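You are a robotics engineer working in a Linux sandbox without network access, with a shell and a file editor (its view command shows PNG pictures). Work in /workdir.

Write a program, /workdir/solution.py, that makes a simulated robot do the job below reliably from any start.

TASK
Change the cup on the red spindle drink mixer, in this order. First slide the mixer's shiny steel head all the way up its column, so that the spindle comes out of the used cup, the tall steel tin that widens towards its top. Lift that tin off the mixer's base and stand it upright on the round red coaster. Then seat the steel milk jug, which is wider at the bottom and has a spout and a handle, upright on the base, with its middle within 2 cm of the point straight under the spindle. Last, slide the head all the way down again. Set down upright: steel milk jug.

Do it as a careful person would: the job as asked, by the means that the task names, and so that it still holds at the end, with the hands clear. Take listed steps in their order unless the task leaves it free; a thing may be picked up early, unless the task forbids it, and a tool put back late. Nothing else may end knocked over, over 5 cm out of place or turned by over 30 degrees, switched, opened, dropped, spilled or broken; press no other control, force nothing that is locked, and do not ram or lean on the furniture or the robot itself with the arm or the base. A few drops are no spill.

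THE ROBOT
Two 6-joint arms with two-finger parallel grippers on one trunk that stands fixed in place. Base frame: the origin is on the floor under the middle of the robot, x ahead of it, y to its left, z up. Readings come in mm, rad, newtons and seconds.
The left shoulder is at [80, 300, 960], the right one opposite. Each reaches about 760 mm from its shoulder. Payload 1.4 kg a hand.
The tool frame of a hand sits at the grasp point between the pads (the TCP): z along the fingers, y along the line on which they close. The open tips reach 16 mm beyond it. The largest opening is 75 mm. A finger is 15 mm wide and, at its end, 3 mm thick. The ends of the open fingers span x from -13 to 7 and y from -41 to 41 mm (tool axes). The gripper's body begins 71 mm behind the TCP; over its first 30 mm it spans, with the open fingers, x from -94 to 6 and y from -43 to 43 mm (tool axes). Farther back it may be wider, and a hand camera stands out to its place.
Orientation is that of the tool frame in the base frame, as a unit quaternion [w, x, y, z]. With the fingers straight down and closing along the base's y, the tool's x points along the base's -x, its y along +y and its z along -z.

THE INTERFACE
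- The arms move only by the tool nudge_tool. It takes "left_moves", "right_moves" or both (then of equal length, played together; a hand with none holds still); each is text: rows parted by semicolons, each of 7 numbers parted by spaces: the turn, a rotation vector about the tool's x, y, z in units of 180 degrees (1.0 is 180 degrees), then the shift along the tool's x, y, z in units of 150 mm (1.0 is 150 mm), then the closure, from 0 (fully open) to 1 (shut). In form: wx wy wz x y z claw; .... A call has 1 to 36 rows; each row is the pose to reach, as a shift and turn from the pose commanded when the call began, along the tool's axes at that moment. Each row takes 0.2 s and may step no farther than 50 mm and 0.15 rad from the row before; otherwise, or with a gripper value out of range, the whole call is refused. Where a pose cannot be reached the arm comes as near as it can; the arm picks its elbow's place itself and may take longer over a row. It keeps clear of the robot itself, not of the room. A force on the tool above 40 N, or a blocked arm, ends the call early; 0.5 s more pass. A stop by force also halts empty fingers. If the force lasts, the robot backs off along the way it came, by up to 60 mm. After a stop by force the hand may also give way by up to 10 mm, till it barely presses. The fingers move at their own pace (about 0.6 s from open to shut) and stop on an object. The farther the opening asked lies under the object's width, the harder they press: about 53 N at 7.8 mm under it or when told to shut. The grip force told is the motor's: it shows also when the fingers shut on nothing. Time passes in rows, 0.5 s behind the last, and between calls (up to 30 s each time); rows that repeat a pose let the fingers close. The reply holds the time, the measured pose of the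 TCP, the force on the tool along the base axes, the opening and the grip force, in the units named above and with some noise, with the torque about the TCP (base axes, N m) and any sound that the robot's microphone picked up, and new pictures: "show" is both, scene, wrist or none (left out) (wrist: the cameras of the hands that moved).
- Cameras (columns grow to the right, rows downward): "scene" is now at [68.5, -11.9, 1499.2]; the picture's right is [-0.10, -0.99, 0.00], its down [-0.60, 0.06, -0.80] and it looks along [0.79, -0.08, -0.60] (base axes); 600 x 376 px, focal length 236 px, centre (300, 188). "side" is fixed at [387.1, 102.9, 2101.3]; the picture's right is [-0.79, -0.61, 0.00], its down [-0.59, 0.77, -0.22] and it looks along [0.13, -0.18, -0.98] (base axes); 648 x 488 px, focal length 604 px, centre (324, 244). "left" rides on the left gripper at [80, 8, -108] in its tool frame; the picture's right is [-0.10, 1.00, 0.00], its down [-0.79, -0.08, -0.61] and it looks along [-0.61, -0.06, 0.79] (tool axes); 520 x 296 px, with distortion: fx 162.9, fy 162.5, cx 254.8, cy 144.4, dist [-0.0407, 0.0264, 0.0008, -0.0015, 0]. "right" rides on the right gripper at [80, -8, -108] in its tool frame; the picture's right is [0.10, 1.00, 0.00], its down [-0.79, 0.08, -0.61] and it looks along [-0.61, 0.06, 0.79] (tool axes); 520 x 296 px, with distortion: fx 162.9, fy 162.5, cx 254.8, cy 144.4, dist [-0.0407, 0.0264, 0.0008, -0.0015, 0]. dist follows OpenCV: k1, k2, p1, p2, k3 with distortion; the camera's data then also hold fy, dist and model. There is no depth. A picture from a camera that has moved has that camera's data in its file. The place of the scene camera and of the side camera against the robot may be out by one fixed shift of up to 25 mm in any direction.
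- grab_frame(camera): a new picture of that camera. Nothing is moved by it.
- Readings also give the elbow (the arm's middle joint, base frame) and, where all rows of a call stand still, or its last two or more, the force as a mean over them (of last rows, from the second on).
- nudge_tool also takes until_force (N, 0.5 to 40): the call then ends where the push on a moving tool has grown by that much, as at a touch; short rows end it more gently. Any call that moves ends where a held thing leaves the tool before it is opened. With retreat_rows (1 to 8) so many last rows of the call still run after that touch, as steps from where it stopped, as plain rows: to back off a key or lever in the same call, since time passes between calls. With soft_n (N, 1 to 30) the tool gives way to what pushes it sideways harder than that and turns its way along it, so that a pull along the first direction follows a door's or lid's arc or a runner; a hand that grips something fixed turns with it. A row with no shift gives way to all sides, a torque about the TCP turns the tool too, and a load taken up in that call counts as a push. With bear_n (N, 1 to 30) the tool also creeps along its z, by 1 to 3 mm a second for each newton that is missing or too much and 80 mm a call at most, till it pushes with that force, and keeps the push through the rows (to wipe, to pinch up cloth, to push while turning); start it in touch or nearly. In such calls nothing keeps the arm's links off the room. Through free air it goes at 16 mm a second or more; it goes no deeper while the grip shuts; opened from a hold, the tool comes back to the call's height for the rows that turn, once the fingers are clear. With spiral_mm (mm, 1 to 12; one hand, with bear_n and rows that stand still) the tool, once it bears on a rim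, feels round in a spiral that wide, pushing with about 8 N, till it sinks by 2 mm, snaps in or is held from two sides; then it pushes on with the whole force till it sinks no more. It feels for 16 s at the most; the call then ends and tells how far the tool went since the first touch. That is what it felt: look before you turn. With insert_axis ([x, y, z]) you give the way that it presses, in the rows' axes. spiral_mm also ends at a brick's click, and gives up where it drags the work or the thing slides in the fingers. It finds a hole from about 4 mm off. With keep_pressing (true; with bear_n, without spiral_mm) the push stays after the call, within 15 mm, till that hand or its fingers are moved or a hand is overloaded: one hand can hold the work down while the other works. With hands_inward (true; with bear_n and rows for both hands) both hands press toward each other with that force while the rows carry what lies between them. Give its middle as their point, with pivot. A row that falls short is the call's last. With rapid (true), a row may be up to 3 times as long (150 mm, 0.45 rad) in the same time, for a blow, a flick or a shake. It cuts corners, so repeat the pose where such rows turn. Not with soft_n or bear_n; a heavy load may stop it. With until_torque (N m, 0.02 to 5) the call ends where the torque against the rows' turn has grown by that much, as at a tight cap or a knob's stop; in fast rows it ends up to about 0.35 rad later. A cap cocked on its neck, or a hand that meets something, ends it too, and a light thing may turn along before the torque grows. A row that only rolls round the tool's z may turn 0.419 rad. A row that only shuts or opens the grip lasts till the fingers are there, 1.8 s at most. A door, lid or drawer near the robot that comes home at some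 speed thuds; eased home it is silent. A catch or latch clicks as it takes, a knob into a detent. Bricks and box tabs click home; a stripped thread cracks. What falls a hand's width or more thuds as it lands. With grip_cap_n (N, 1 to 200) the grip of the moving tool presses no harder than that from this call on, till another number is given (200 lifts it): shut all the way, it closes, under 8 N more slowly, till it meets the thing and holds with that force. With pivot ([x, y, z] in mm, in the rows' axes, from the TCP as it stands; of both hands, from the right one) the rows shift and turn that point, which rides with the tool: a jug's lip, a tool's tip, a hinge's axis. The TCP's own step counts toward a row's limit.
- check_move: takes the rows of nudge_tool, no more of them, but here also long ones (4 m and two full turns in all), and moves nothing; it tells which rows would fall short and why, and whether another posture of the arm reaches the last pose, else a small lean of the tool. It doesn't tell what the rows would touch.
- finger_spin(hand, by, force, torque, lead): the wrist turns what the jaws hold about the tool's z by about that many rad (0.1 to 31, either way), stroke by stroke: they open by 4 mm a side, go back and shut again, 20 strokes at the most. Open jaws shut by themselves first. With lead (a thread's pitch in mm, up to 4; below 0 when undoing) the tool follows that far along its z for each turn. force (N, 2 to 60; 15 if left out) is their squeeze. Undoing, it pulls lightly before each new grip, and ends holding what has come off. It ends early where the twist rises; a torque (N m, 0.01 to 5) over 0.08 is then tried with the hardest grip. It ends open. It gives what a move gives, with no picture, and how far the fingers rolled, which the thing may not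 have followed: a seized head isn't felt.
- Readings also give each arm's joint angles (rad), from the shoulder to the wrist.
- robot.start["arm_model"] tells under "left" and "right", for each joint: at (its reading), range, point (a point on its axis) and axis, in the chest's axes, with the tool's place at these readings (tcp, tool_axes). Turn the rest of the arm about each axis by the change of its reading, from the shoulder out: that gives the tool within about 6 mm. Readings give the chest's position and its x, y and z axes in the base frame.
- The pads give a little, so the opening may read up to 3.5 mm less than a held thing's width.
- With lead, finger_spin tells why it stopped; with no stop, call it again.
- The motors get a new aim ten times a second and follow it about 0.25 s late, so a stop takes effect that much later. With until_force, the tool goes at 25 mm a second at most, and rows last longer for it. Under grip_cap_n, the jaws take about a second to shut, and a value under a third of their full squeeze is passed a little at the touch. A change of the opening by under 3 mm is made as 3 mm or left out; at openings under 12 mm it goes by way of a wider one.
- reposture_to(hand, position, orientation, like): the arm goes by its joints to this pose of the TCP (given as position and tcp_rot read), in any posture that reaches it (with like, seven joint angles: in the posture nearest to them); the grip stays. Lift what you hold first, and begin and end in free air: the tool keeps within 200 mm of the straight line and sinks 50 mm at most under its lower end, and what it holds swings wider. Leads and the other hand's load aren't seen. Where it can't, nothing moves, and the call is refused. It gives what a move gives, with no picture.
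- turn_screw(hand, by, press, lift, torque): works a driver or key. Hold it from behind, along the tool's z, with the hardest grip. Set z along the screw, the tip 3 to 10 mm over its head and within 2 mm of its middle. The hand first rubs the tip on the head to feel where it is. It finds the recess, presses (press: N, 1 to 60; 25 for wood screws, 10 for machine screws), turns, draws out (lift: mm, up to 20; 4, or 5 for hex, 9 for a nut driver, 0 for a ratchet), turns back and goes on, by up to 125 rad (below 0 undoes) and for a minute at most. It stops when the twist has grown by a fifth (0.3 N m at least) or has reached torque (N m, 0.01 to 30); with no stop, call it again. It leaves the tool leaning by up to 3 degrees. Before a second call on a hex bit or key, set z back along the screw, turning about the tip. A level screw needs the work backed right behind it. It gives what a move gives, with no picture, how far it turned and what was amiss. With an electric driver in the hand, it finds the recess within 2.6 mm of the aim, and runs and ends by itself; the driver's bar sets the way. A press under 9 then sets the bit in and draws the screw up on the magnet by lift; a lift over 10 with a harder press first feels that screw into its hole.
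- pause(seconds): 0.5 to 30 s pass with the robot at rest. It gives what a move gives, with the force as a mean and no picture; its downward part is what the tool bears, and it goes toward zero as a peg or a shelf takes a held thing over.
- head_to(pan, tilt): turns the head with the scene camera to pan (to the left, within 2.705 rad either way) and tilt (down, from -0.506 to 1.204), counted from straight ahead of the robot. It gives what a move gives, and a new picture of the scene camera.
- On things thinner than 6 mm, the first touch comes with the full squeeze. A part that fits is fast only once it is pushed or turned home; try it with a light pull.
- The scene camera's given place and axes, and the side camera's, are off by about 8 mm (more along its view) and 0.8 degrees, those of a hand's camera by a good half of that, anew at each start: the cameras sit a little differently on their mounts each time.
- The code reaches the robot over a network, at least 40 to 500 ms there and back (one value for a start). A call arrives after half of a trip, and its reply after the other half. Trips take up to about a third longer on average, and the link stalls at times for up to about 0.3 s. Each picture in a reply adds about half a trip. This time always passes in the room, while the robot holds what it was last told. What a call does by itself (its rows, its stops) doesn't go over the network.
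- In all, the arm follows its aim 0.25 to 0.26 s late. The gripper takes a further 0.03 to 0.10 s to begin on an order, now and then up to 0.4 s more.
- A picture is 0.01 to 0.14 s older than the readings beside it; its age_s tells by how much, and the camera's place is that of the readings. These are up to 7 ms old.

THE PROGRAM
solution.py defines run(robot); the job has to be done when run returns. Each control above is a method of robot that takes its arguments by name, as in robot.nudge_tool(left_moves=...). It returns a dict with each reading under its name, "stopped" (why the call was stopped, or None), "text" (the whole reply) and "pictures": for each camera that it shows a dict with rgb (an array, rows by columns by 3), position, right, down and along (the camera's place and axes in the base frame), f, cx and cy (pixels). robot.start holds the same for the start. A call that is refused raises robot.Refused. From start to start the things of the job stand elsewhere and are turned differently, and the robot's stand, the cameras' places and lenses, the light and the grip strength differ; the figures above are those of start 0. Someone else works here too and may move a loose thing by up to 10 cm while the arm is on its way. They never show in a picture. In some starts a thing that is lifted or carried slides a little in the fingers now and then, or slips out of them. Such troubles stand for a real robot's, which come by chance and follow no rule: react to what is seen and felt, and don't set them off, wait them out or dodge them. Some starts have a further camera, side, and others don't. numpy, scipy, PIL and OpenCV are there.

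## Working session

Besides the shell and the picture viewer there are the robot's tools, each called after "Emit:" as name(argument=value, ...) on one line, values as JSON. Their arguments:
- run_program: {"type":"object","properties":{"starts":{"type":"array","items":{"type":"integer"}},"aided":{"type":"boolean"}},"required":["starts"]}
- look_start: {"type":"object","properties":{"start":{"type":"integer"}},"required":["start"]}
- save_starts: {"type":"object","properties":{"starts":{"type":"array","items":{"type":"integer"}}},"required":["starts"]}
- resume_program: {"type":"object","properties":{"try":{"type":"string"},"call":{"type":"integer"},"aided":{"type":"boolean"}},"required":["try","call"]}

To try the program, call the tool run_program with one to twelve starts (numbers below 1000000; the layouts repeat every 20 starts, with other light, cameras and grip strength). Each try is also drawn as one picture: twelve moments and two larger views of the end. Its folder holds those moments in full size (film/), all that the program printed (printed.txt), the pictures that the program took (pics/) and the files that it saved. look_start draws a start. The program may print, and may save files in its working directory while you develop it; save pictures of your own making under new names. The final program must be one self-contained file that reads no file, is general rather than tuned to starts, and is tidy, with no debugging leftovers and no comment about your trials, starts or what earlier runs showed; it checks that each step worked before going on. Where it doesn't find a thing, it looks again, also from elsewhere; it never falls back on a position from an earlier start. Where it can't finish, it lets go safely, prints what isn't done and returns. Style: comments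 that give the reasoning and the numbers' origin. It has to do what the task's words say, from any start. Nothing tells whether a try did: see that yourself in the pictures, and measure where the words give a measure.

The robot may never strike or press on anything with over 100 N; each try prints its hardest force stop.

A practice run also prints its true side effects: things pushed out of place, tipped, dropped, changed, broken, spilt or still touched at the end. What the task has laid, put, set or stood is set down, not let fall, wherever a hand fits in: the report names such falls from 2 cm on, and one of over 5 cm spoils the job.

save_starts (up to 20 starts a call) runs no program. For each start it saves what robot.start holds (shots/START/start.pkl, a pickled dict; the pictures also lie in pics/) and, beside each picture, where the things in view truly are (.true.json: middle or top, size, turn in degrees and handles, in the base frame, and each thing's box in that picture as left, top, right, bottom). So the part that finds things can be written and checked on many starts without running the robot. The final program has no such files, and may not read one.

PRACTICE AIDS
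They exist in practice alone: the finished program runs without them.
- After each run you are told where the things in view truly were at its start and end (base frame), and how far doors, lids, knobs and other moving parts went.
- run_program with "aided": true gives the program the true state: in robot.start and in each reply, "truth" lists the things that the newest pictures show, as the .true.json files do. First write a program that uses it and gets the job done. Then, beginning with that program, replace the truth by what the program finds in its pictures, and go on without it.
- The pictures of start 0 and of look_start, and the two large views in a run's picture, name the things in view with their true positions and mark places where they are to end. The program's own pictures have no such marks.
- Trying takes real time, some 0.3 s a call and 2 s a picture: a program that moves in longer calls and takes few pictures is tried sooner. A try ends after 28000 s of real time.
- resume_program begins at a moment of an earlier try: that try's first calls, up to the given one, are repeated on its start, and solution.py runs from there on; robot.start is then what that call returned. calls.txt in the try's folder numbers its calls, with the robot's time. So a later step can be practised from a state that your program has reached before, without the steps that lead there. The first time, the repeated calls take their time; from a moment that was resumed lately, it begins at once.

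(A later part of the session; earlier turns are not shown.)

```bash
cd /workdir; python3 - <<'E'
import numpy as np
D={234:((609,222),(607,223),(728,-190),(720,-190),-6),235:((553,238),(550,237),(680,-191),(670,-190),0),236:((590,239),(588,240),(731,-237),(720,-240),4),237:((524,156),(518,156),(632,-184),(620,-190),15),238:((681,165),(681,168),(732,-235),(720,-240),10),239:((525,324),(522,323),(681,-187),(670,-190),3),240:((614,189),(617,191),(682,-140),(670,-140),-1),241:((672,235),(673,238),(683,-188),(670,-190),6),242:((498,133),(493,143),(626,-190),(620,-190),0),243:((536,250),(535,252),(682,-238),(670,-240),9),244:((550,307),(549,314),(679,-190),(670,-190),-9),245:((544,277),(541,278),(680,-194),(670,-190),-17)}
for k,(t,c,j,s,y) in D.items():
    j=np.subtract(j,s); a=j-16*np.array([np.cos(np.radians(y)),np.sin(np.radians(y))])
    print(k,'tin off %.0f'%np.hypot(*np.subtract(t,c)),'jug middle off %.0f'%np.hypot(*j),'jug axis off %.0f'%np.hypot(*a))
E
cmp solution.py dev/solution_run034.py && echo same
```

```text
234 tin off 2 jug middle off 8 jug axis off 8
235 tin off 3 jug middle off 10 jug axis off 6
236 tin off 2 jug middle off 11 jug axis off 5
237 tin off 6 jug middle off 13 jug axis off 4
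238 tin off 3 jug middle off 13 jug axis off 4
239 tin off 3 jug middle off 11 jug axis off 5
240 tin off 4 jug middle off 12 jug axis off 4
241 tin off 3 jug middle off 13 jug axis off 3
242 tin off 11 jug middle off 6 jug axis off 10
243 tin off 2 jug middle off 12 jug axis off 4
244 tin off 7 jug middle off 9 jug axis off 7
245 tin off 3 jug middle off 11 jug axis off 5
same
```

View /workdir/runs/034_start243/film.png

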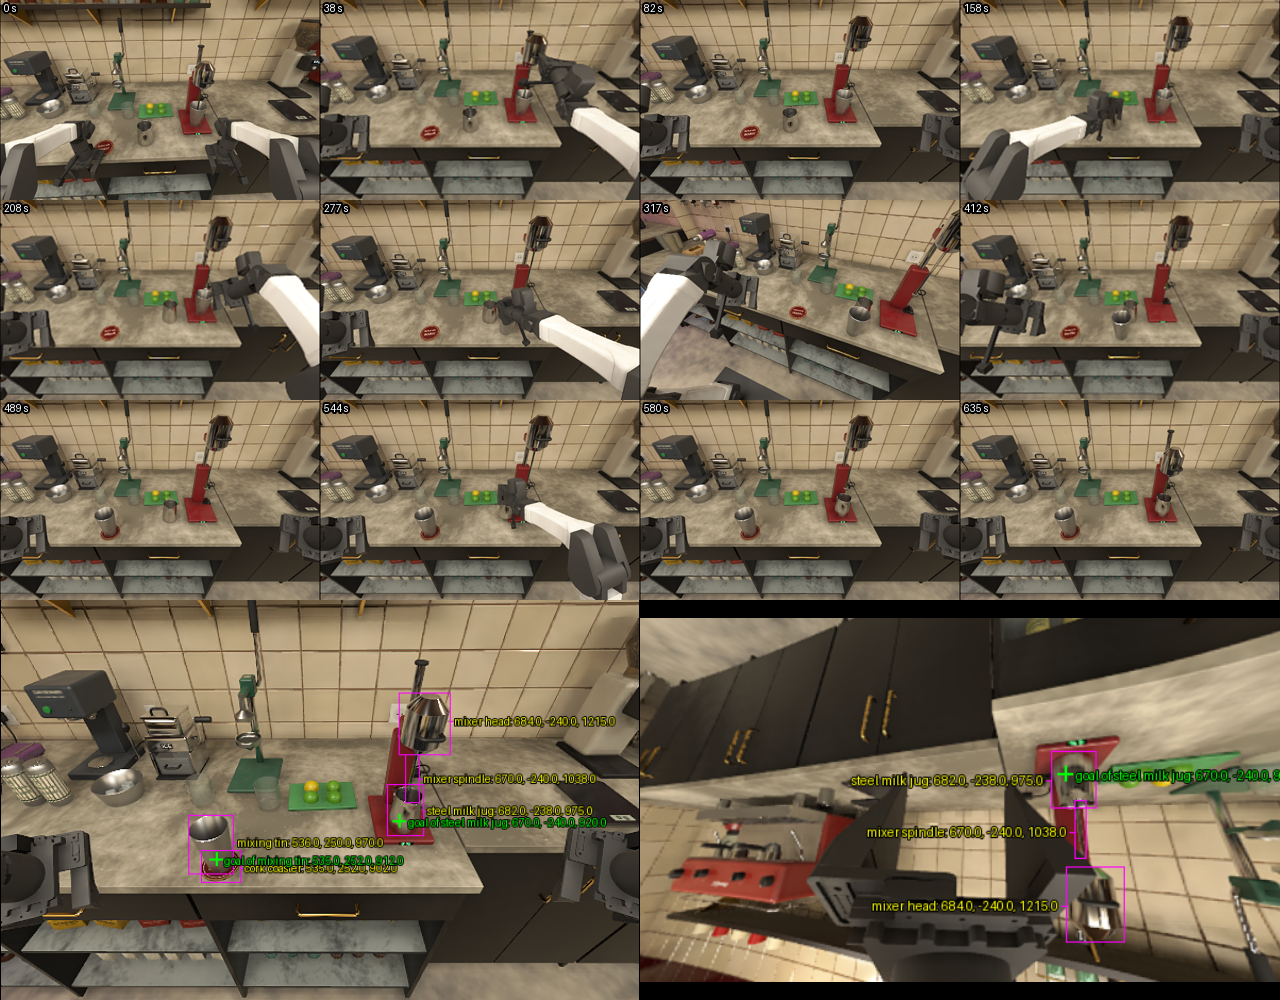

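View /workdir/runs/034_start242/film.png

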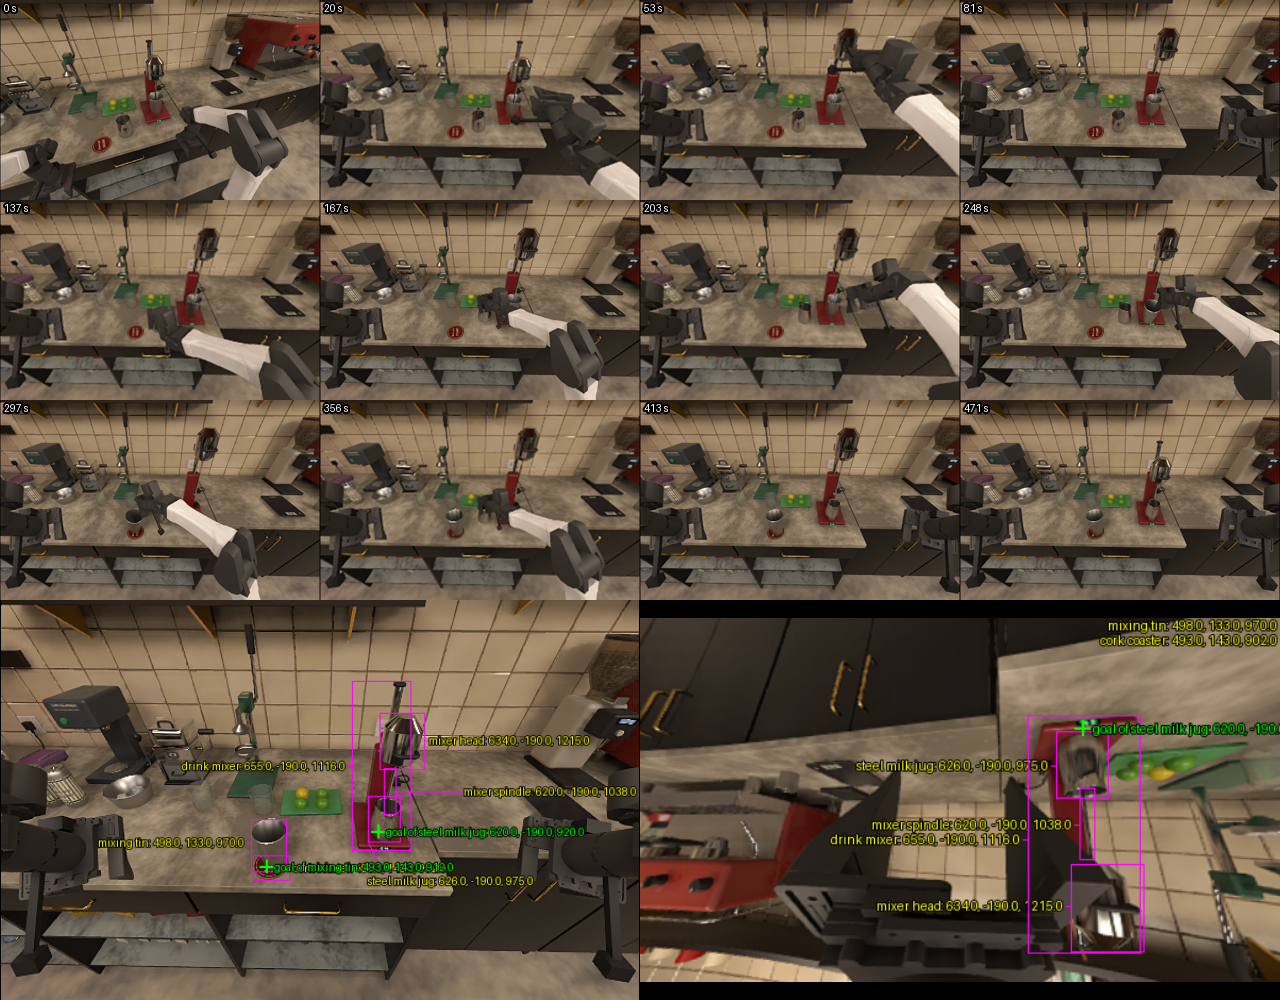

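```bash
cd /workdir; grep -n -i -E "trial|practice|truth|debug|earlier run|start [0-9]|TODO|open\(|pickle|imwrite|print\(" solution.py; python3 -m pyflakes solution.py 2>&1 | head; awk 'length>120' solution.py | wc -l; cat src/30_shapes.py | sed -n 1,226p | grep -n -E '#|"""' | cut -c1-150 | head -70
```

```text
1880:                print(f"Trouble: {trouble}.")
1887:            print(f"Trouble: {trouble}.")
1893:    print("Not done: " + "; ".join(left) + "." if left else "Done.")
python3.13: No module named pyflakes
0
4:    """A thing known by its outline. Sizes are in mm, measured in pictures against known places."""
12:        """Points, tangents and weights of the outline, for eyes (rows) in the thing's own axes."""
16:        """How well the outline lies on the picture's edges, for each place and rotation matrix.
20:        """
23:        for k in range(0, len(places), 4000):  # in batches, to bound the memory
32:    """One outline from parts, each (points, tangents, the part's weight in all)."""
40:    """The eyes' bearing from an upright axis, and half the arc that they see of a circle round it."""
47:    """The two sides of an upright cone between two (radius, height)."""
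56:    """Points along a bent line."""
64:    """The two sides of a round bar along a line (points, tangents, weight)."""
71:    """An open cone; it is placed by the middle of its foot."""
90:        # From below the rim its far half is hidden; the near half then counts twice.
102:    """Its handle, a bent strap, points along its own x; its spout the other way."""
105:    STRAP = 10.0  # half its width
106:    SPOUT, SPOUT_ARC = 10.0, 48.0  # how far it stands out, and half the arc of the rim that it takes up
107:    MIDDLE = 16.0  # from the body's axis to the middle of the whole, handle included
111:        self.body = Vessel(name, **sizes)  # to search with while its yaw is unknown
120:        # The handle counts only against the background: before the body, mirror images mimic it.
126:        # The flanks mirror the counter and often vanish against it, so they count for less.
131:    """Placed by the middle of its top. A light ring parts its red into a disc and a border."""
143:    """The red base and column, placed by the seat: the base's top under the spindle."""
146:    BASE = (-70, 138), (-79, 79), (-20, 0)  # the extent of each box in x, y and z
148:    ROUND = 8.5  # the radius of their edges
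157:                # The base's front is the one edge that tells the range well, so it counts thrice.
160:                # An edge is on the outline where the eye sees just one of its two faces.
171:    """The mixer's steel head with its handle, placed by the seat plus its lift."""
173:    PROFILE = [(22, 240), (44, 262), (44, 342), (20, 365)]  # radius and height
174:    BAR = np.array([-70.0, 0.0, 300.0])  # the middle of the handle's bar, which lies across
176:    TIP, AGITATOR = 46.0, 13.0  # the spindle's end: its height and its radius
188:    """The wide open fingers as their own hand's camera sees them, in tool axes."""
198:    """Axes along the line of sight, across it and up: a picture is least sure along the first."""
205:    """The best parameters near start: a pattern search that halves its steps."""
220:    """The best parameters and their score: the guesses are ranked on blurred edges, then refined."""
```

```bash
cd /workdir; sed -n 1,74p src/50_bench.py; sed -n 135,271p src/50_bench.py
```

```text
COUNTER = 900.0  # the bench's frame has the counter here; each camera is shifted to agree
MIXER, HEAD, COASTER, FINGERS = Mixer("mixer"), Head("mixer's head"), Coaster("coaster"), Fingers("fingers")
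# Radii and heights are taken from pictures, the weights from the force that the hand reads on lifting.
TIN = Vessel("tin", foot=30, rim=43, height=130, weight=1.3)
JUG = Jug("jug", foot=43.5, rim=34, height=110, weight=2.0)
GOALS = {TIN: COASTER, JUG: MIXER}
BASE_HEIGHT = -Mixer.BASE[2][0]


class Relief:
    """How high things stand over the counter, on a grid of 5 mm."""

    ORIGIN, CELL, SIZE = np.array([100.0, -700.0]), 5.0, (200, 280)  # wider than the arms reach

    def __init__(self, edge, ends):
        self.edge, self.ends = edge, ends
        self.top = np.zeros(self.SIZE, np.float32)
        self.points = grid(*map(range, self.SIZE)).reshape(*self.SIZE, 2) * self.CELL + self.ORIGIN
        self._grown = {}

    def near(self, place, radius):
        return flat(self.points - place[:2]) <= radius

    def box(self, place, yaw, xs, ys):
        x, y = np.moveaxis((self.points - place[:2]) @ spin(yaw)[:2, :2], -1, 0)
        return (x >= xs[0]) & (x <= xs[1]) & (y >= ys[0]) & (y <= ys[1])

    def add(self, cells, height):
        self.top = np.maximum(self.top, np.float32(height) * cells)

    def highest(self, places, radius):
        """The greatest height within a radius of each place."""
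        n = max(int(round(radius / self.CELL)), 0)
        if n not in self._grown:
            self._grown[n] = cv2.dilate(self.top, cv2.getStructuringElement(cv2.MORPH_ELLIPSE, (2 * n + 1,) * 2))
        cells = np.clip(np.round((places[:, :2] - self.ORIGIN) / self.CELL), 0, np.subtract(self.SIZE, 1))
        return self._grown[n][tuple(cells.astype(int).T)]

    def on_counter(self, places, margin):
        x, y, _ = places.T
        return (x > self.edge + margin) & (y > self.ends[0] + margin) & (y < self.ends[1] - margin)


class Bench:
    """Where the things of the job are, and how to find them in a picture."""

    SEARCHED = grid(np.arange(390, 900, 6), span(540, 6), [COUNTER])  # all that the arms can reach
    # A thing in plain view scores 0.3 to 0.5, the best of the clutter about 0.2, a given empty place under 0.1.
    CLEAR, LIKELY, FAINT = 0.26, 0.18, 0.12
    TURNS = np.arange(0, 360, 6)

    def __init__(self):
        self.place, self.yaw = {}, dict.fromkeys((MIXER, HEAD, COASTER, TIN, JUG), 0.0)
        self.edge = None  # the x of the counter's front
        self.doubt = 4  # how far a hand's picture may misplace the jug against the mixer
        self.belief = np.zeros(len(self.TURNS))  # for each turn of the jug from its noted yaw

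    def head_lift(self):
        return round(self.place[HEAD][2] - self.place[MIXER][2])

    def set_lift(self, lift):
        """Pictures tell the head's lift within 10 mm; near an end of its travel it is taken to be there."""
        end = 0.0 if lift < Head.TRAVEL / 2 else Head.TRAVEL
        self.place[HEAD] = self.place[MIXER] + (end if abs(lift - end) < 15 else lift) * UP

    def at_goal(self, vessel):
        """The tin has to stand wholly on the coaster. The jug may be 20 mm off, less the camera's doubt.

        The jug has two middles, its body's and that with the handle: both count.
        """
        off = self.place[vessel] - self.place[GOALS[vessel]]
        if vessel is TIN:

    def without_vessels(self, view):
        """To look for the coaster in: the vessels mirror its red, and one may stand on it."""
        return view.without(*[self.hull(vessel) for vessel in (TIN, JUG) if vessel in self.place])

    def find_mixer(self, view):
        """Place, yaw and score of the mixer; its height is left free, as that shows the camera's own."""
        guesses = grid(np.arange(400, 950, 10), span(600, 10), [COUNTER + BASE_HEIGHT], span(60, 15))
        # Points on the base's corners and the column, which a vessel on the seat hides only in part.
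        probes = np.array([(-55, -55, 0), (-55, 55, 0), (20, -65, 0), (20, 65, 0), (80, 0, 150), (80, 0, 200)])
        pixels = view.project(guesses[:, None, :3] + probes @ spin(guesses[:, 3]).swapaxes(1, 2))
        guesses = guesses[view.sample(view.redness(), pixels).mean(1) > 0.45]
        if not len(guesses):
            return None, 0.0, 0.0
        rough, _ = search(lambda x, blur: MIXER.fit(view, x[:, :3], spin(x[:, 3]), blur), guesses, (4, 4, 0, 2), 2)
        axes = sight_axes(view, rough[:3] + 60 * UP)
        x, score = search(lambda x, blur: MIXER.fit(view, rough[:3] + x[:, :3] @ axes, spin(x[:, 3]), blur),
                          grid(span(64, 8), span(12, 4), span(12, 4), rough[3] + span(4, 4)), (4, 2, 2, 1), 1)
        return rough[:3] + x[:3] @ axes, x[3], score

    def find_edge(self, view):
        """The counter's front: the first long edge across the picture, coming from the mixer."""
        seat = self.place[MIXER]
        xs = seat[0] - np.arange(100, 400, 2)
        lines = grid(xs, seat[1] + np.arange(0, 600, 10), [COUNTER]).reshape(len(xs), -1, 3)
        match, _ = view.match(lines, heading(90.0))
        found = np.flatnonzero(match.mean(1) > 0.4)
        return xs[found[0]] if len(found) else xs[0]

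    def find_lift(self, view):
        """How far up the head is, and the score of that."""
        seat, turned = self.place[MIXER], spin(self.yaw[MIXER])
        x, score = search(lambda x, blur: HEAD.fit(view, seat + x, turned, blur),
                          grid([0], span(3, 3), np.arange(-6, Head.TRAVEL + 9, 3)), (0, 1, 2), 1)
        return x[2], score

    def find(self, view, thing, around=None, radius=0):
        """Place and score of a loose thing: within a radius of a place, or anywhere."""
        places = self.SEARCHED
        if around is not None:
            step = min(radius / 4, 5)
            places = around + grid(span(radius, step), span(radius, step), [0])
        x, y, _ = self.from_seat(places).T
        places = self.grounded(thing, places[(np.abs(y) > 100) | (x < (-100 if thing is COASTER else 45)) | (x > 160)])
        if thing is COASTER:
            view = self.without_vessels(view)
            red = view.sample(view.redness(), view.project(places[:, None] + 35 * heading(np.arange(0, 360, 30))))
            places = places[red.mean(1) > 0.15]
        else:
            other = TIN if thing is JUG else JUG
            if other in self.place:
                places = places[flat(places - self.place[other]) > TIN.foot + JUG.foot - 10]
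            places = np.vstack([places, self.propped(thing, places)])
        if not len(places):
            return None, 0.0

        def fit(shape, places, yaws, blur):  # a lean is rare, so it has to fit clearly better
            leans = self.lean(thing, places).any(1)
            return shape.fit(view, places, self.axes(thing, places, yaws), blur) - 0.03 * leans

        place, score = search(lambda x, blur: fit(JUG.body if thing is JUG else thing, x, 0, blur), places, (2, 2, 0))
        if thing is not JUG:
            return place, score
        x, score = search(lambda x, blur: fit(JUG, x[:, :3], x[:, 3], blur),
                          np.r_[place, 0] + grid(span(3, 3), span(3, 3), [0], self.TURNS), (2, 2, 0, 4), 0.7)
        return x[:3], score

    def see_handle(self, view, place):
        """Note which way the jug at this place is turned.

        From before it the body hides the handle, and the spout may pass for
        it. So earlier pictures count too, as much as two good ones (0.03 each)
        at most, and allowing for some 20 degrees that it has turned since.
        The outline of a leaning jug fits too loosely to tell.
        """
        if self.lean(JUG, place).any():
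            return
        x = grid(self.yaw[JUG] + self.TURNS, span(2, 2), span(2, 2), [0])
        scores = JUG.fit(view, place + x[:, 1:], spin(x[:, 0]), 0.7).reshape(len(self.TURNS), -1).max(1)
        drift = 0.01 * (wrap(self.TURNS[:, None] - self.TURNS) / 20) ** 2
        belief = scores + np.maximum((self.belief - drift).max(1), -0.06)
        best = np.argmax(belief)
        self.yaw[JUG] = wrap(self.yaw[JUG] + self.TURNS[best])
        self.belief = np.roll(belief - belief[best], -best)

    def note(self, view, thing, place):
        self.place[thing] = place
        if thing is JUG:
            self.see_handle(view, place)

    def displacement(self, view, things, doubt):
        """How far from their places things show in a picture (one shift for all), and the score there.

        Doubt is the spread to expect, in mm: along the line of sight, across it, and up.
        """
        first = things[0]
        axes = sight_axes(view, self.place[first] + (Head.BAR if first is HEAD else 60 * UP))
        if first is COASTER:
            view = self.without_vessels(view)

        def fit(x, blur):
            return sum(t.fit(view, self.place[t] + x @ axes, self.axes(t, self.place[t], self.yaw[t]), blur)
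                       for t in things)

        guesses = grid(*[span(2.5 * d, step) for d, step in zip(doubt, (8, 4, 4))])
        x, _ = search(lambda x, blur: fit(x, blur) - 0.01 * ((x / doubt) ** 2).sum(1), guesses, (3, 2, 2))
        return x @ axes, fit(x[None], 0)[0]

    def overhead(self):
        """Points up the raised spindle and head, and the radius at each: agitator, shaft, handle."""
        z = Head.TIP + np.arange(0, 250, 10)
        radii = np.select([z < Head.TIP + 25, z < Head.PROFILE[0][1]], [Head.AGITATOR, 4], 6 - Head.BAR[0])
        return self.place[MIXER] + (z[:, None] + Head.TRAVEL) * UP, radii

    def relief(self, without):
        # The counter is known to reach only as far to the sides as the job's things stand.
        ys = [place[1] for place in self.place.values()]
        relief = Relief(self.edge, (min(ys) - Mixer.BASE[1][1], max(ys) + Mixer.BASE[1][1]))
        seat, yaw = self.place[MIXER], self.yaw[MIXER]
        # The back of the counter, from the column on, is where the bar's other things stand; some are
        # glass and hardly show. So all of it counts as a tumbler high, save where the job's things are.
        back = relief.box(seat, yaw, (70, 900), (-900, 900))
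        back &= ~relief.box(seat, yaw, (0, Mixer.COLUMN[0][0]), Mixer.BASE[1])
        for place in self.place[COASTER], self.place[TIN], self.place[JUG] + 35 * heading(self.yaw[JUG]):
            back &= ~relief.near(place, 70)
        relief.add(back, 90)
        relief.add(relief.box(seat, yaw, *Mixer.BASE[:2]), BASE_HEIGHT)
        relief.add(relief.box(seat, yaw, *Mixer.COLUMN[:2]), 600)
        # A foot that hangs too low would ride up on the base, but push the coaster: so that counts as twice as thick.
        relief.add(relief.near(self.place[COASTER], Coaster.RADIUS), 2 * Coaster.THICK)
        for vessel in (TIN, JUG):
            if vessel is not without:
                cells = relief.near(self.place[vessel], vessel.reach)
                if vessel is JUG:
                    cells |= relief.box(self.place[JUG], self.yaw[JUG], (-45, Jug.HANDLE[:, 0].max()), (-14, 14))
                relief.add(cells, vessel.height + self.place[vessel][2] - COUNTER)
        return relief
```

Emit:
run_program(starts=[246,247,248,249,250,251,252,253,254,255,256,257])

```text
start 246: the program ran to its end; ended at 690 s after 281 calls; force stops 0; side effects: none; picture: runs/035_start246/film.png
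truly, at the start (base frame, mm): mixer head middle [684.0, -190.0, 1215.0], slid to -0.0 (shut 0.0, open 120.0); mixing tin middle [670.0, -190.0, 985.0], turned 0.0 degrees; cork coaster middle [558.0, 318.0, 902.0], turned -104.0 degrees; steel milk jug middle [564.0, 10.0, 955.0], turned 0.0 degrees; drink mixer base top [670.0, -190.0, 920.0], turned -90.0 degrees; mixer spindle middle [670.0, -190.0, 1038.0], turned to 0.0 degrees (shut 0.0, open 360.0); mixer speed knob middle [760.0, -245.0, 933.0], turned to 0.0 degrees (shut 0.0, open 120.0); drink mixer middle [705.0, -190.0, 1116.0], turned -90.0 degrees; rocks glass middle [780.0, 210.0, 943.0], turned 0.0 degrees; garnish drawer middle [692.0, 24.0, 751.0], slid to 0.0 (shut 0.0, open 400.0); rocks glass middle [800.0, 430.0, 943.0], turned 0.0 degrees
truly, at the end (base frame, mm): mixer head middle [684.0, -190.0, 1215.0], slid to -0.0 (shut 0.0, open 120.0); mixing tin middle [559.0, 320.0, 970.0], turned 70.0 degrees; cork coaster middle [558.0, 318.0, 902.0], turned -104.0 degrees; steel milk jug middle [680.0, -185.0, 975.0], turned 11.0 degrees; drink mixer base top [670.0, -190.0, 920.0], turned -90.0 degrees; mixer spindle middle [670.0, -190.0, 1038.0], turned to -29.9 degrees (shut 0.0, open 360.0)
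truly, parts that move: mixer head slides from 0 (shut) to 120 (open) mm: -0 at the start, -0 to 120 on the way, -0 at the end; mixer spindle turns from 0 (shut) to 360 (open) degrees: 0 at the start, -29.9 to 0 on the way, -29.9 at the end; mixer speed knob turns from 0 (shut) to 120 (open) degrees: 0 at the start, 0 to 0 on the way, 0 at the end; garnish drawer slides from 0 (shut) to 400 (open) mm: 0 at the start, 0 to 0 on the way, 0 at the end; press ram slides from 0 (shut) to 75 (open) mm: -0 at the start, -0 to -0 on the way, -0 at the end; ice crusher crank turns from 0 (shut) to 360 (open) degrees: -0 at the start, -0 to -0 on the way, -0 at the end
Trouble: the right hand's camera doesn't show the tin where it stood.
Trouble: the right arm was stopped: stopped in row 5 (right hand): the held thing left the tool; the commanded pose is now the measured one.
Trouble: from close by, the jug isn't under the spindle.
Done.

start 247: the program ran to its end; ended at 839 s after 292 calls; force stops 0; side effects: none; picture: runs/035_start247/film.png
truly, at the start (base frame, mm): mixer head middle [684.0, -190.0, 1215.0], slid to -0.0 (shut 0.0, open 120.0); mixing tin middle [670.0, -190.0, 985.0], turned 0.0 degrees; cork coaster middle [596.0, 265.0, 902.0], turned 166.0 degrees; steel milk jug middle [615.0, 88.0, 955.0], turned 0.0 degrees; drink mixer base top [670.0, -190.0, 920.0], turned -90.0 degrees; mixer spindle middle [670.0, -190.0, 1038.0], turned to 0.0 degrees (shut 0.0, open 360.0); mixer speed knob middle [760.0, -245.0, 933.0], turned to 0.0 degrees (shut 0.0, open 120.0); drink mixer middle [705.0, -190.0, 1116.0], turned -90.0 degrees; rocks glass middle [780.0, 210.0, 943.0], turned 0.0 degrees; garnish drawer middle [692.0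, 24.0, 751.0], slid to 0.0 (shut 0.0, open 400.0); rocks glass middle [800.0, 430.0, 943.0], turned 0.0 degrees
truly, at the end (base frame, mm): mixer head middle [684.0, -190.0, 1215.0], slid to -0.0 (shut 0.0, open 120.0); mixing tin middle [593.0, 264.0, 970.0], turned 26.0 degrees; cork coaster middle [596.0, 265.0, 902.0], turned 166.0 degrees; steel milk jug middle [683.0, -188.0, 975.0], turned 0.0 degrees; drink mixer base top [670.0, -190.0, 920.0], turned -90.0 degrees; mixer spindle middle [670.0, -190.0, 1038.0], turned to -0.0 degrees (shut 0.0, open 360.0)
truly, parts that move: mixer head slides from 0 (shut) to 120 (open) mm: -0 at the start, -0 to 119.2 on the way, -0 at the end; mixer spindle turns from 0 (shut) to 360 (open) degrees: 0 at the start, 0 to 0 on the way, -0 at the end; mixer speed knob turns from 0 (shut) to 120 (open) degrees: 0 at the start, 0 to 0 on the way, 0 at the end; garnish drawer slides from 0 (shut) to 400 (open) mm: 0 at the start, 0 to 0 on the way, 0 at the end; press ram slides from 0 (shut) to 75 (open) mm: -0 at the start, -0 to -0 on the way, -0 at the end
Trouble: the tin has slid in the fingers.
Trouble: the tin has slid in the fingers.
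Done.

start 248: the program ran to its end; ended at 583 s after 245 calls; force stops 0; side effects: none; picture: runs/035_start248/film.png
truly, at the start (base frame, mm): mixer head middle [684.0, -140.0, 1215.0], slid to -0.0 (shut 0.0, open 120.0); mixing tin middle [670.0, -140.0, 985.0], turned 0.0 degrees; cork coaster middle [625.0, 294.0, 902.0], turned -165.0 degrees; steel milk jug middle [620.0, 46.0, 955.0], turned 0.0 degrees; drink mixer base top [670.0, -140.0, 920.0], turned -90.0 degrees; mixer spindle middle [670.0, -140.0, 1038.0], turned to 0.0 degrees (shut 0.0, open 360.0); mixer speed knob middle [760.0, -195.0, 933.0], turned to 0.0 degrees (shut 0.0, open 120.0); rocks glass middle [780.0, 260.0, 943.0], turned 0.0 degrees; garnish drawer middle [692.0, 74.0, 751.0], slid to 0.0 (shut 0.0, open 400.0); drink mixer middle [705.0, -140.0, 1116.0], turned -90.0 degrees; lime half middle [795.0, 125.0, 926.0], turned 0.0 degrees; rocks glass middle [800.0, 480.0, 943.0], turned 0.0 degrees
truly, at the end (base frame, mm): mixer head middle [684.0, -140.0, 1215.0], slid to -0.0 (shut 0.0, open 120.0); mixing tin middle [626.0, 293.0, 970.0], turned 64.0 degrees; cork coaster middle [625.0, 294.0, 902.0], turned -165.0 degrees; steel milk jug middle [681.0, -147.0, 975.0], turned 4.0 degrees; drink mixer base top [670.0, -140.0, 920.0], turned -90.0 degrees; mixer spindle middle [670.0, -140.0, 1038.0], turned to -0.0 degrees (shut 0.0, open 360.0)
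truly, parts that move: mixer head slides from 0 (shut) to 120 (open) mm: -0 at the start, -0 to 120 on the way, -0 at the end; mixer spindle turns from 0 (shut) to 360 (open) degrees: 0 at the start, 0 to 0 on the way, -0 at the end; mixer speed knob turns from 0 (shut) to 120 (open) degrees: 0 at the start, 0 to 0 on the way, 0 at the end; garnish drawer slides from 0 (shut) to 400 (open) mm: 0 at the start, 0 to 0 on the way, 0 at the end; press ram slides from 0 (shut) to 75 (open) mm: -0 at the start, -0 to -0 on the way, -0 at the end; ice crusher crank turns from 0 (shut) to 360 (open) degrees: -0 at the start, -0 to -0 on the way, -0 at the end
Trouble: the left hand's camera doesn't show the jug where it stood.
Done.

start 249: the program ran to its end; ended at 758 s after 301 calls; force stops 0; side effects: none; picture: runs/035_start249/film.png
truly, at the start (base frame, mm): mixer head middle [684.0, -240.0, 1215.0], slid to -0.0 (shut 0.0, open 120.0); mixing tin middle [670.0, -240.0, 985.0], turned 0.0 degrees; cork coaster middle [664.0, 266.0, 902.0], turned -95.0 degrees; steel milk jug middle [577.0, -35.0, 955.0], turned 0.0 degrees; drink mixer base top [670.0, -240.0, 920.0], turned -90.0 degrees; mixer spindle middle [670.0, -240.0, 1038.0], turned to 0.0 degrees (shut 0.0, open 360.0); mixer speed knob middle [760.0, -295.0, 933.0], turned to 0.0 degrees (shut 0.0, open 120.0); drink mixer middle [705.0, -240.0, 1116.0], turned -90.0 degrees; rocks glass middle [780.0, 160.0, 943.0], turned 0.0 degrees; rocks glass middle [800.0, 380.0, 943.0], turned 0.0 degrees; garnish drawer middle [692.0, -26.0, 751.0], slid to 0.0 (shut 0.0, open 400.0)
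truly, at the end (base frame, mm): mixer head middle [684.0, -240.0, 1215.0], slid to -0.0 (shut 0.0, open 120.0); mixing tin middle [662.0, 268.0, 970.0], turned 25.0 degrees; cork coaster middle [664.0, 266.0, 902.0], turned -95.0 degrees; steel milk jug middle [688.0, -240.0, 975.0], turned 4.0 degrees; drink mixer base top [670.0, -240.0, 920.0], turned -90.0 degrees; mixer spindle middle [670.0, -240.0, 1038.0], turned to -0.0 degrees (shut 0.0, open 360.0)
truly, parts that move: mixer head slides from 0 (shut) to 120 (open) mm: -0 at the start, -0 to 120 on the way, -0 at the end; mixer spindle turns from 0 (shut) to 360 (open) degrees: 0 at the start, 0 to 0 on the way, -0 at the end; mixer speed knob turns from 0 (shut) to 120 (open) degrees: 0 at the start, 0 to 0 on the way, 0 at the end; garnish drawer slides from 0 (shut) to 400 (open) mm: 0 at the start, 0 to 0 on the way, 0 at the end; press ram slides from 0 (shut) to 75 (open) mm: -0 at the start, -0 to -0 on the way, -0 at the end; ice crusher crank turns from 0 (shut) to 360 (open) degrees: -0 at the start, -0 to -0 on the way, -0 at the end; ice crusher drawer slides from 0 (shut) to 100 (open) mm: -0 at the start, -0 to -0 on the way, -0 at the end
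Trouble: the right hand's camera doesn't show the tin where it stood.
Trouble: the tin has slid in the fingers.
Trouble: the tin has slid in the fingers.
Done.

start 250: the program ran to its end; ended at 572 s after 253 calls; force stops 0; side effects: none; picture: runs/035_start250/film.png
truly, at the start (base frame, mm): mixer head middle [684.0, -290.0, 1215.0], slid to -0.0 (shut 0.0, open 120.0); mixing tin middle [670.0, -290.0, 985.0], turned 0.0 degrees; cork coaster middle [578.0, 238.0, 902.0], turned -142.0 degrees; steel milk jug middle [601.0, -137.0, 955.0], turned 0.0 degrees; drink mixer base top [670.0, -290.0, 920.0], turned -90.0 degrees; mixer spindle middle [670.0, -290.0, 1038.0], turned to 0.0 degrees (shut 0.0, open 360.0); drink mixer middle [705.0, -290.0, 1116.0], turned -90.0 degrees; garnish drawer middle [692.0, -76.0, 751.0], slid to 0.0 (shut 0.0, open 400.0); rocks glass middle [800.0, 330.0, 943.0], turned 0.0 degrees; rocks glass middle [780.0, 110.0, 943.0], turned 0.0 degrees; lime half middle [795.0, -100.0, 926.0], turned 0.0 degrees
truly, at the end (base frame, mm): mixer head middle [684.0, -290.0, 1215.0], slid to -0.0 (shut 0.0, open 120.0); mixing tin middle [578.0, 237.0, 970.0], turned 49.0 degrees; cork coaster middle [578.0, 238.0, 902.0], turned -142.0 degrees; steel milk jug middle [679.0, -291.0, 975.0], turned -10.0 degrees; drink mixer base top [670.0, -290.0, 920.0], turned -90.0 degrees; mixer spindle middle [670.0, -290.0, 1038.0], turned to 0.0 degrees (shut 0.0, open 360.0)
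truly, parts that move: mixer head slides from 0 (shut) to 120 (open) mm: -0 at the start, -0 to 120 on the way, -0 at the end; mixer spindle turns from 0 (shut) to 360 (open) degrees: 0 at the start, 0 to 0 on the way, 0 at the end; garnish drawer slides from 0 (shut) to 400 (open) mm: 0 at the start, 0 to 0 on the way, 0 at the end; mixer speed knob turns from 0 (shut) to 120 (open) degrees: 0 at the start, 0 to 0 on the way, 0 at the end; press ram slides from 0 (shut) to 75 (open) mm: -0 at the start, -0 to -0 on the way, -0 at the end; ice crusher crank turns from 0 (shut) to 360 (open) degrees: -0 at the start, -0 to -0 on the way, -0 at the end
Trouble: the fingers didn't shut on the tin.
Done.

start 251: the program ran to its end; ended at 589 s after 278 calls; force stops 0; side effects: none; picture: runs/035_start251/film.png
truly, at the start (base frame, mm): mixer head middle [734.0, -240.0, 1215.0], slid to -0.0 (shut 0.0, open 120.0); mixing tin middle [720.0, -240.0, 985.0], turned 0.0 degrees; cork coaster middle [708.0, 167.0, 902.0], turned -86.0 degrees; steel milk jug middle [570.0, -65.0, 955.0], turned 0.0 degrees; drink mixer base top [720.0, -240.0, 920.0], turned -90.0 degrees; mixer spindle middle [720.0, -240.0, 1038.0], turned to 0.0 degrees (shut 0.0, open 360.0); drink mixer middle [755.0, -240.0, 1116.0], turned -90.0 degrees
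truly, at the end (base frame, mm): mixer head middle [734.0, -240.0, 1215.0], slid to -0.0 (shut 0.0, open 120.0); mixing tin middle [708.0, 166.0, 970.0], turned 92.0 degrees; cork coaster middle [708.0, 167.0, 902.0], turned -86.0 degrees; steel milk jug middle [733.0, -232.0, 975.0], turned 14.0 degrees; drink mixer base top [720.0, -240.0, 920.0], turned -90.0 degrees; mixer spindle middle [720.0, -240.0, 1038.0], turned to -0.0 degrees (shut 0.0, open 360.0)
truly, parts that move: mixer head slides from 0 (shut) to 120 (open) mm: -0 at the start, -0 to 120 on the way, -0 at the end; mixer spindle turns from 0 (shut) to 360 (open) degrees: 0 at the start, 0 to 0 on the way, -0 at the end; mixer speed knob turns from 0 (shut) to 120 (open) degrees: 0 at the start, 0 to 0 on the way, 0 at the end; garnish drawer slides from 0 (shut) to 400 (open) mm: 0 at the start, 0 to 0 on the way, 0 at the end; press ram slides from 0 (shut) to 75 (open) mm: -0 at the start, -0 to -0 on the way, -0 at the end; ice crusher crank turns from 0 (shut) to 360 (open) degrees: -0 at the start, -0 to -0 on the way, -0 at the end
Done.

start 252: the program ran to its end; ended at 528 s after 232 calls; force stops 0; side effects: none; picture: runs/035_start252/film.png
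truly, at the start (base frame, mm): mixer head middle [634.0, -190.0, 1215.0], slid to -0.0 (shut 0.0, open 120.0); mixing tin middle [620.0, -190.0, 985.0], turned 0.0 degrees; cork coaster middle [472.0, 216.0, 902.0], turned -17.0 degrees; steel milk jug middle [547.0, -28.0, 955.0], turned 0.0 degrees; drink mixer base top [620.0, -190.0, 920.0], turned -90.0 degrees; mixer spindle middle [620.0, -190.0, 1038.0], turned to 0.0 degrees (shut 0.0, open 360.0); drink mixer middle [655.0, -190.0, 1116.0], turned -90.0 degrees; rocks glass middle [730.0, 210.0, 943.0], turned 0.0 degrees
truly, at the end (base frame, mm): mixer head middle [634.0, -190.0, 1215.0], slid to -0.0 (shut 0.0, open 120.0); mixing tin middle [473.0, 218.0, 970.0], turned 24.0 degrees; cork coaster middle [472.0, 216.0, 902.0], turned -17.0 degrees; steel milk jug middle [630.0, -190.0, 975.0], turned 16.0 degrees; drink mixer base top [620.0, -190.0, 920.0], turned -90.0 degrees; mixer spindle middle [620.0, -190.0, 1038.0], turned to 0.0 degrees (shut 0.0, open 360.0)
truly, parts that move: mixer head slides from 0 (shut) to 120 (open) mm: -0 at the start, -0 to 120 on the way, -0 at the end; mixer spindle turns from 0 (shut) to 360 (open) degrees: 0 at the start, 0 to 0 on the way, 0 at the end; garnish drawer slides from 0 (shut) to 400 (open) mm: 0 at the start, 0 to 0 on the way, 0 at the end; mixer speed knob turns from 0 (shut) to 120 (open) degrees: 0 at the start, 0 to 0 on the way, 0 at the end; press ram slides from 0 (shut) to 75 (open) mm: -0 at the start, -0 to -0 on the way, -0 at the end
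Trouble: the jug has slid in the fingers.
Done.

start 253: the program ran to its end; ended at 589 s after 235 calls; force stops 0; side effects: none; picture: runs/035_start253/film.png
truly, at the start (base frame, mm): mixer head middle [684.0, -290.0, 1215.0], slid to -0.0 (shut 0.0, open 120.0); mixing tin middle [670.0, -290.0, 985.0], turned 0.0 degrees; cork coaster middle [535.0, 203.0, 902.0], turned 24.0 degrees; steel milk jug middle [641.0, -43.0, 955.0], turned 0.0 degrees; drink mixer base top [670.0, -290.0, 920.0], turned -90.0 degrees; mixer spindle middle [670.0, -290.0, 1038.0], turned to 0.0 degrees (shut 0.0, open 360.0); drink mixer middle [705.0, -290.0, 1116.0], turned -90.0 degrees; mixer speed knob middle [760.0, -345.0, 933.0], turned to 0.0 degrees (shut 0.0, open 120.0); garnish drawer middle [692.0, -76.0, 751.0], slid to 0.0 (shut 0.0, open 400.0); rocks glass middle [800.0, 330.0, 943.0], turned 0.0 degrees; rocks glass middle [780.0, 110.0, 943.0], turned 0.0 degrees; lime half middle [795.0, -100.0, 926.0], turned 0.0 degrees
truly, at the end (base frame, mm): mixer head middle [684.0, -290.0, 1215.0], slid to -0.0 (shut 0.0, open 120.0); mixing tin middle [537.0, 201.0, 970.0], turned 79.0 degrees; cork coaster middle [535.0, 203.0, 902.0], turned 24.0 degrees; steel milk jug middle [678.0, -296.0, 975.0], turned -8.0 degrees; drink mixer base top [670.0, -290.0, 920.0], turned -90.0 degrees; mixer spindle middle [670.0, -290.0, 1038.0], turned to 0.0 degrees (shut 0.0, open 360.0)
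truly, parts that move: mixer head slides from 0 (shut) to 120 (open) mm: -0 at the start, -0 to 120 on the way, -0 at the end; mixer spindle turns from 0 (shut) to 360 (open) degrees: 0 at the start, 0 to 0 on the way, 0 at the end; mixer speed knob turns from 0 (shut) to 120 (open) degrees: 0 at the start, 0 to 0 on the way, 0 at the end; garnish drawer slides from 0 (shut) to 400 (open) mm: 0 at the start, 0 to 0 on the way, 0 at the end; press ram slides from 0 (shut) to 75 (open) mm: -0 at the start, -0 to -0 on the way, -0 at the end
Trouble: the tin has slid in the fingers.
Done.

start 254: the program ran to its end; ended at 609 s after 278 calls; force stops 0; side effects: none; picture: runs/035_start254/film.png
truly, at the start (base frame, mm): mixer head middle [734.0, -190.0, 1215.0], slid to -0.0 (shut 0.0, open 120.0); mixing tin middle [720.0, -190.0, 985.0], turned 0.0 degrees; cork coaster middle [607.0, 223.0, 902.0], turned -49.0 degrees; steel milk jug middle [584.0, 67.0, 955.0], turned 0.0 degrees; drink mixer base top [720.0, -190.0, 920.0], turned -90.0 degrees; mixer spindle middle [720.0, -190.0, 1038.0], turned to 0.0 degrees (shut 0.0, open 360.0); mixer speed knob middle [810.0, -245.0, 933.0], turned to 0.0 degrees (shut 0.0, open 120.0); drink mixer middle [755.0, -190.0, 1116.0], turned -90.0 degrees; rocks glass middle [830.0, 210.0, 943.0], turned 0.0 degrees
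truly, at the end (base frame, mm): mixer head middle [734.0, -190.0, 1215.0], slid to -0.0 (shut 0.0, open 120.0); mixing tin middle [603.0, 222.0, 970.0], turned 44.0 degrees; cork coaster middle [607.0, 223.0, 902.0], turned -49.0 degrees; steel milk jug middle [732.0, -192.0, 975.0], turned 9.0 degrees; drink mixer base top [720.0, -190.0, 920.0], turned -90.0 degrees
truly, parts that move: mixer head slides from 0 (shut) to 120 (open) mm: -0 at the start, -0 to 120 on the way, -0 at the end; mixer spindle turns from 0 (shut) to 360 (open) degrees: 0 at the start, 0 to 0 on the way, -0 at the end; mixer speed knob turns from 0 (shut) to 120 (open) degrees: 0 at the start, 0 to 0 on the way, 0 at the end; garnish drawer slides from 0 (shut) to 400 (open) mm: 0 at the start, 0 to 0 on the way, 0 at the end; press ram slides from 0 (shut) to 75 (open) mm: -0 at the start, -0 to -0 on the way, -0 at the end
Trouble: the left hand's camera doesn't show the jug where it stood.
Done.

start 255: the program ran to its end; ended at 584 s after 262 calls; force stops 0; side effects: none; picture: runs/035_start255/film.png
truly, at the start (base frame, mm): mixer head middle [684.0, -190.0, 1215.0], slid to -0.0 (shut 0.0, open 120.0); mixing tin middle [670.0, -190.0, 985.0], turned 0.0 degrees; cork coaster middle [550.0, 237.0, 902.0], turned -57.0 degrees; steel milk jug middle [615.0, 71.0, 955.0], turned 0.0 degrees; drink mixer base top [670.0, -190.0, 920.0], turned -90.0 degrees; mixer spindle middle [670.0, -190.0, 1038.0], turned to 0.0 degrees (shut 0.0, open 360.0); mixer speed knob middle [760.0, -245.0, 933.0], turned to 0.0 degrees (shut 0.0, open 120.0); drink mixer middle [705.0, -190.0, 1116.0], turned -90.0 degrees; rocks glass middle [780.0, 210.0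, 943.0], turned 0.0 degrees; garnish drawer middle [692.0, 24.0, 751.0], slid to 0.0 (shut 0.0, open 400.0); rocks glass middle [800.0, 430.0, 943.0], turned 0.0 degrees
truly, at the end (base frame, mm): mixer head middle [684.0, -190.0, 1215.0], slid to -0.0 (shut 0.0, open 120.0); mixing tin middle [551.0, 236.0, 970.0], turned 50.0 degrees; cork coaster middle [550.0, 237.0, 902.0], turned -57.0 degrees; steel milk jug middle [684.0, -187.0, 975.0], turned 15.0 degrees; drink mixer base top [670.0, -190.0, 920.0], turned -90.0 degrees; mixer spindle middle [670.0, -190.0, 1038.0], turned to 0.0 degrees (shut 0.0, open 360.0)
truly, parts that move: mixer head slides from 0 (shut) to 120 (open) mm: -0 at the start, -0 to 120 on the way, -0 at the end; mixer spindle turns from 0 (shut) to 360 (open) degrees: 0 at the start, 0 to 0 on the way, 0 at the end; mixer speed knob turns from 0 (shut) to 120 (open) degrees: 0 at the start, 0 to 0 on the way, 0 at the end; garnish drawer slides from 0 (shut) to 400 (open) mm: 0 at the start, 0 to 0 on the way, 0 at the end; press ram slides from 0 (shut) to 75 (open) mm: -0 at the start, -0 to -0 on the way, -0 at the end
Trouble: the jug has slid in the fingers.
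Done.

start 256: the program ran to its end; ended at 548 s after 251 calls; force stops 0; side effects: none; picture: runs/035_start256/film.png
truly, at the start (base frame, mm): mixer head middle [734.0, -240.0, 1215.0], slid to -0.0 (shut 0.0, open 120.0); mixing tin middle [720.0, -240.0, 985.0], turned 0.0 degrees; cork coaster middle [588.0, 240.0, 902.0], turned 40.0 degrees; steel milk jug middle [619.0, 11.0, 955.0], turned 0.0 degrees; drink mixer base top [720.0, -240.0, 920.0], turned -90.0 degrees; mixer spindle middle [720.0, -240.0, 1038.0], turned to 0.0 degrees (shut 0.0, open 360.0); drink mixer middle [755.0, -240.0, 1116.0], turned -90.0 degrees
truly, at the end (base frame, mm): mixer head middle [734.0, -240.0, 1215.0], slid to -0.0 (shut 0.0, open 120.0); mixing tin middle [590.0, 242.0, 970.0], turned 55.0 degrees; cork coaster middle [588.0, 240.0, 902.0], turned 40.0 degrees; steel milk jug middle [730.0, -244.0, 975.0], turned -5.0 degrees; drink mixer base top [720.0, -240.0, 920.0], turned -90.0 degrees; mixer spindle middle [720.0, -240.0, 1038.0], turned to -0.0 degrees (shut 0.0, open 360.0)
truly, parts that move: mixer head slides from 0 (shut) to 120 (open) mm: -0 at the start, -0 to 120 on the way, -0 at the end; mixer spindle turns from 0 (shut) to 360 (open) degrees: 0 at the start, 0 to 0 on the way, -0 at the end; mixer speed knob turns from 0 (shut) to 120 (open) degrees: 0 at the start, 0 to 0 on the way, 0 at the end; garnish drawer slides from 0 (shut) to 400 (open) mm: 0 at the start, 0 to 0 on the way, 0 at the end; press ram slides from 0 (shut) to 75 (open) mm: -0 at the start, -0 to -0 on the way, -0 at the end
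Done.

start 257: the program ran to its end; ended at 395 s after 164 calls; force stops 0; side effects: none; picture: runs/035_start257/film.png
truly, at the start (base frame, mm): mixer head middle [634.0, -190.0, 1215.0], slid to -0.0 (shut 0.0, open 120.0); mixing tin middle [620.0, -190.0, 985.0], turned 0.0 degrees; cork coaster middle [518.0, 156.0, 902.0], turned 23.0 degrees; steel milk jug middle [601.0, -30.0, 955.0], turned 0.0 degrees; drink mixer base top [620.0, -190.0, 920.0], turned -90.0 degrees; mixer spindle middle [620.0, -190.0, 1038.0], turned to 0.0 degrees (shut 0.0, open 360.0); mixer speed knob middle [710.0, -245.0, 933.0], turned to 0.0 degrees (shut 0.0, open 120.0); drink mixer middle [655.0, -190.0, 1116.0], turned -90.0 degrees; rocks glass middle [730.0, 210.0, 943.0], turned 0.0 degrees
truly, at the end (base frame, mm): mixer head middle [634.0, -190.0, 1215.0], slid to -0.0 (shut 0.0, open 120.0); mixing tin middle [524.0, 146.0, 970.0], turned 0.0 degrees; cork coaster middle [518.0, 156.0, 902.0], turned 23.0 degrees; steel milk jug middle [632.0, -198.0, 975.0], turned -20.0 degrees; drink mixer base top [620.0, -190.0, 920.0], turned -90.0 degrees; mixer spindle middle [620.0, -190.0, 1038.0], turned to 0.0 degrees (shut 0.0, open 360.0); drink mixer middle [655.0, -190.0, 1116.0], turned -90.0 degrees; mixer speed knob middle [710.0, -245.0, 933.0], turned to 0.0 degrees (shut 0.0, open 120.0)
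truly, parts that move: mixer head slides from 0 (shut) to 120 (open) mm: -0 at the start, -0 to 120 on the way, -0 at the end; mixer spindle turns from 0 (shut) to 360 (open) degrees: 0 at the start, 0 to 0 on the way, 0 at the end; mixer speed knob turns from 0 (shut) to 120 (open) degrees: 0 at the start, 0 to 0 on the way, 0 at the end; garnish drawer slides from 0 (shut) to 400 (open) mm: 0 at the start, 0 to 0 on the way, 0 at the end; press ram slides from 0 (shut) to 75 (open) mm: -0 at the start, -0 to -0 on the way, -0 at the end
Done.
```

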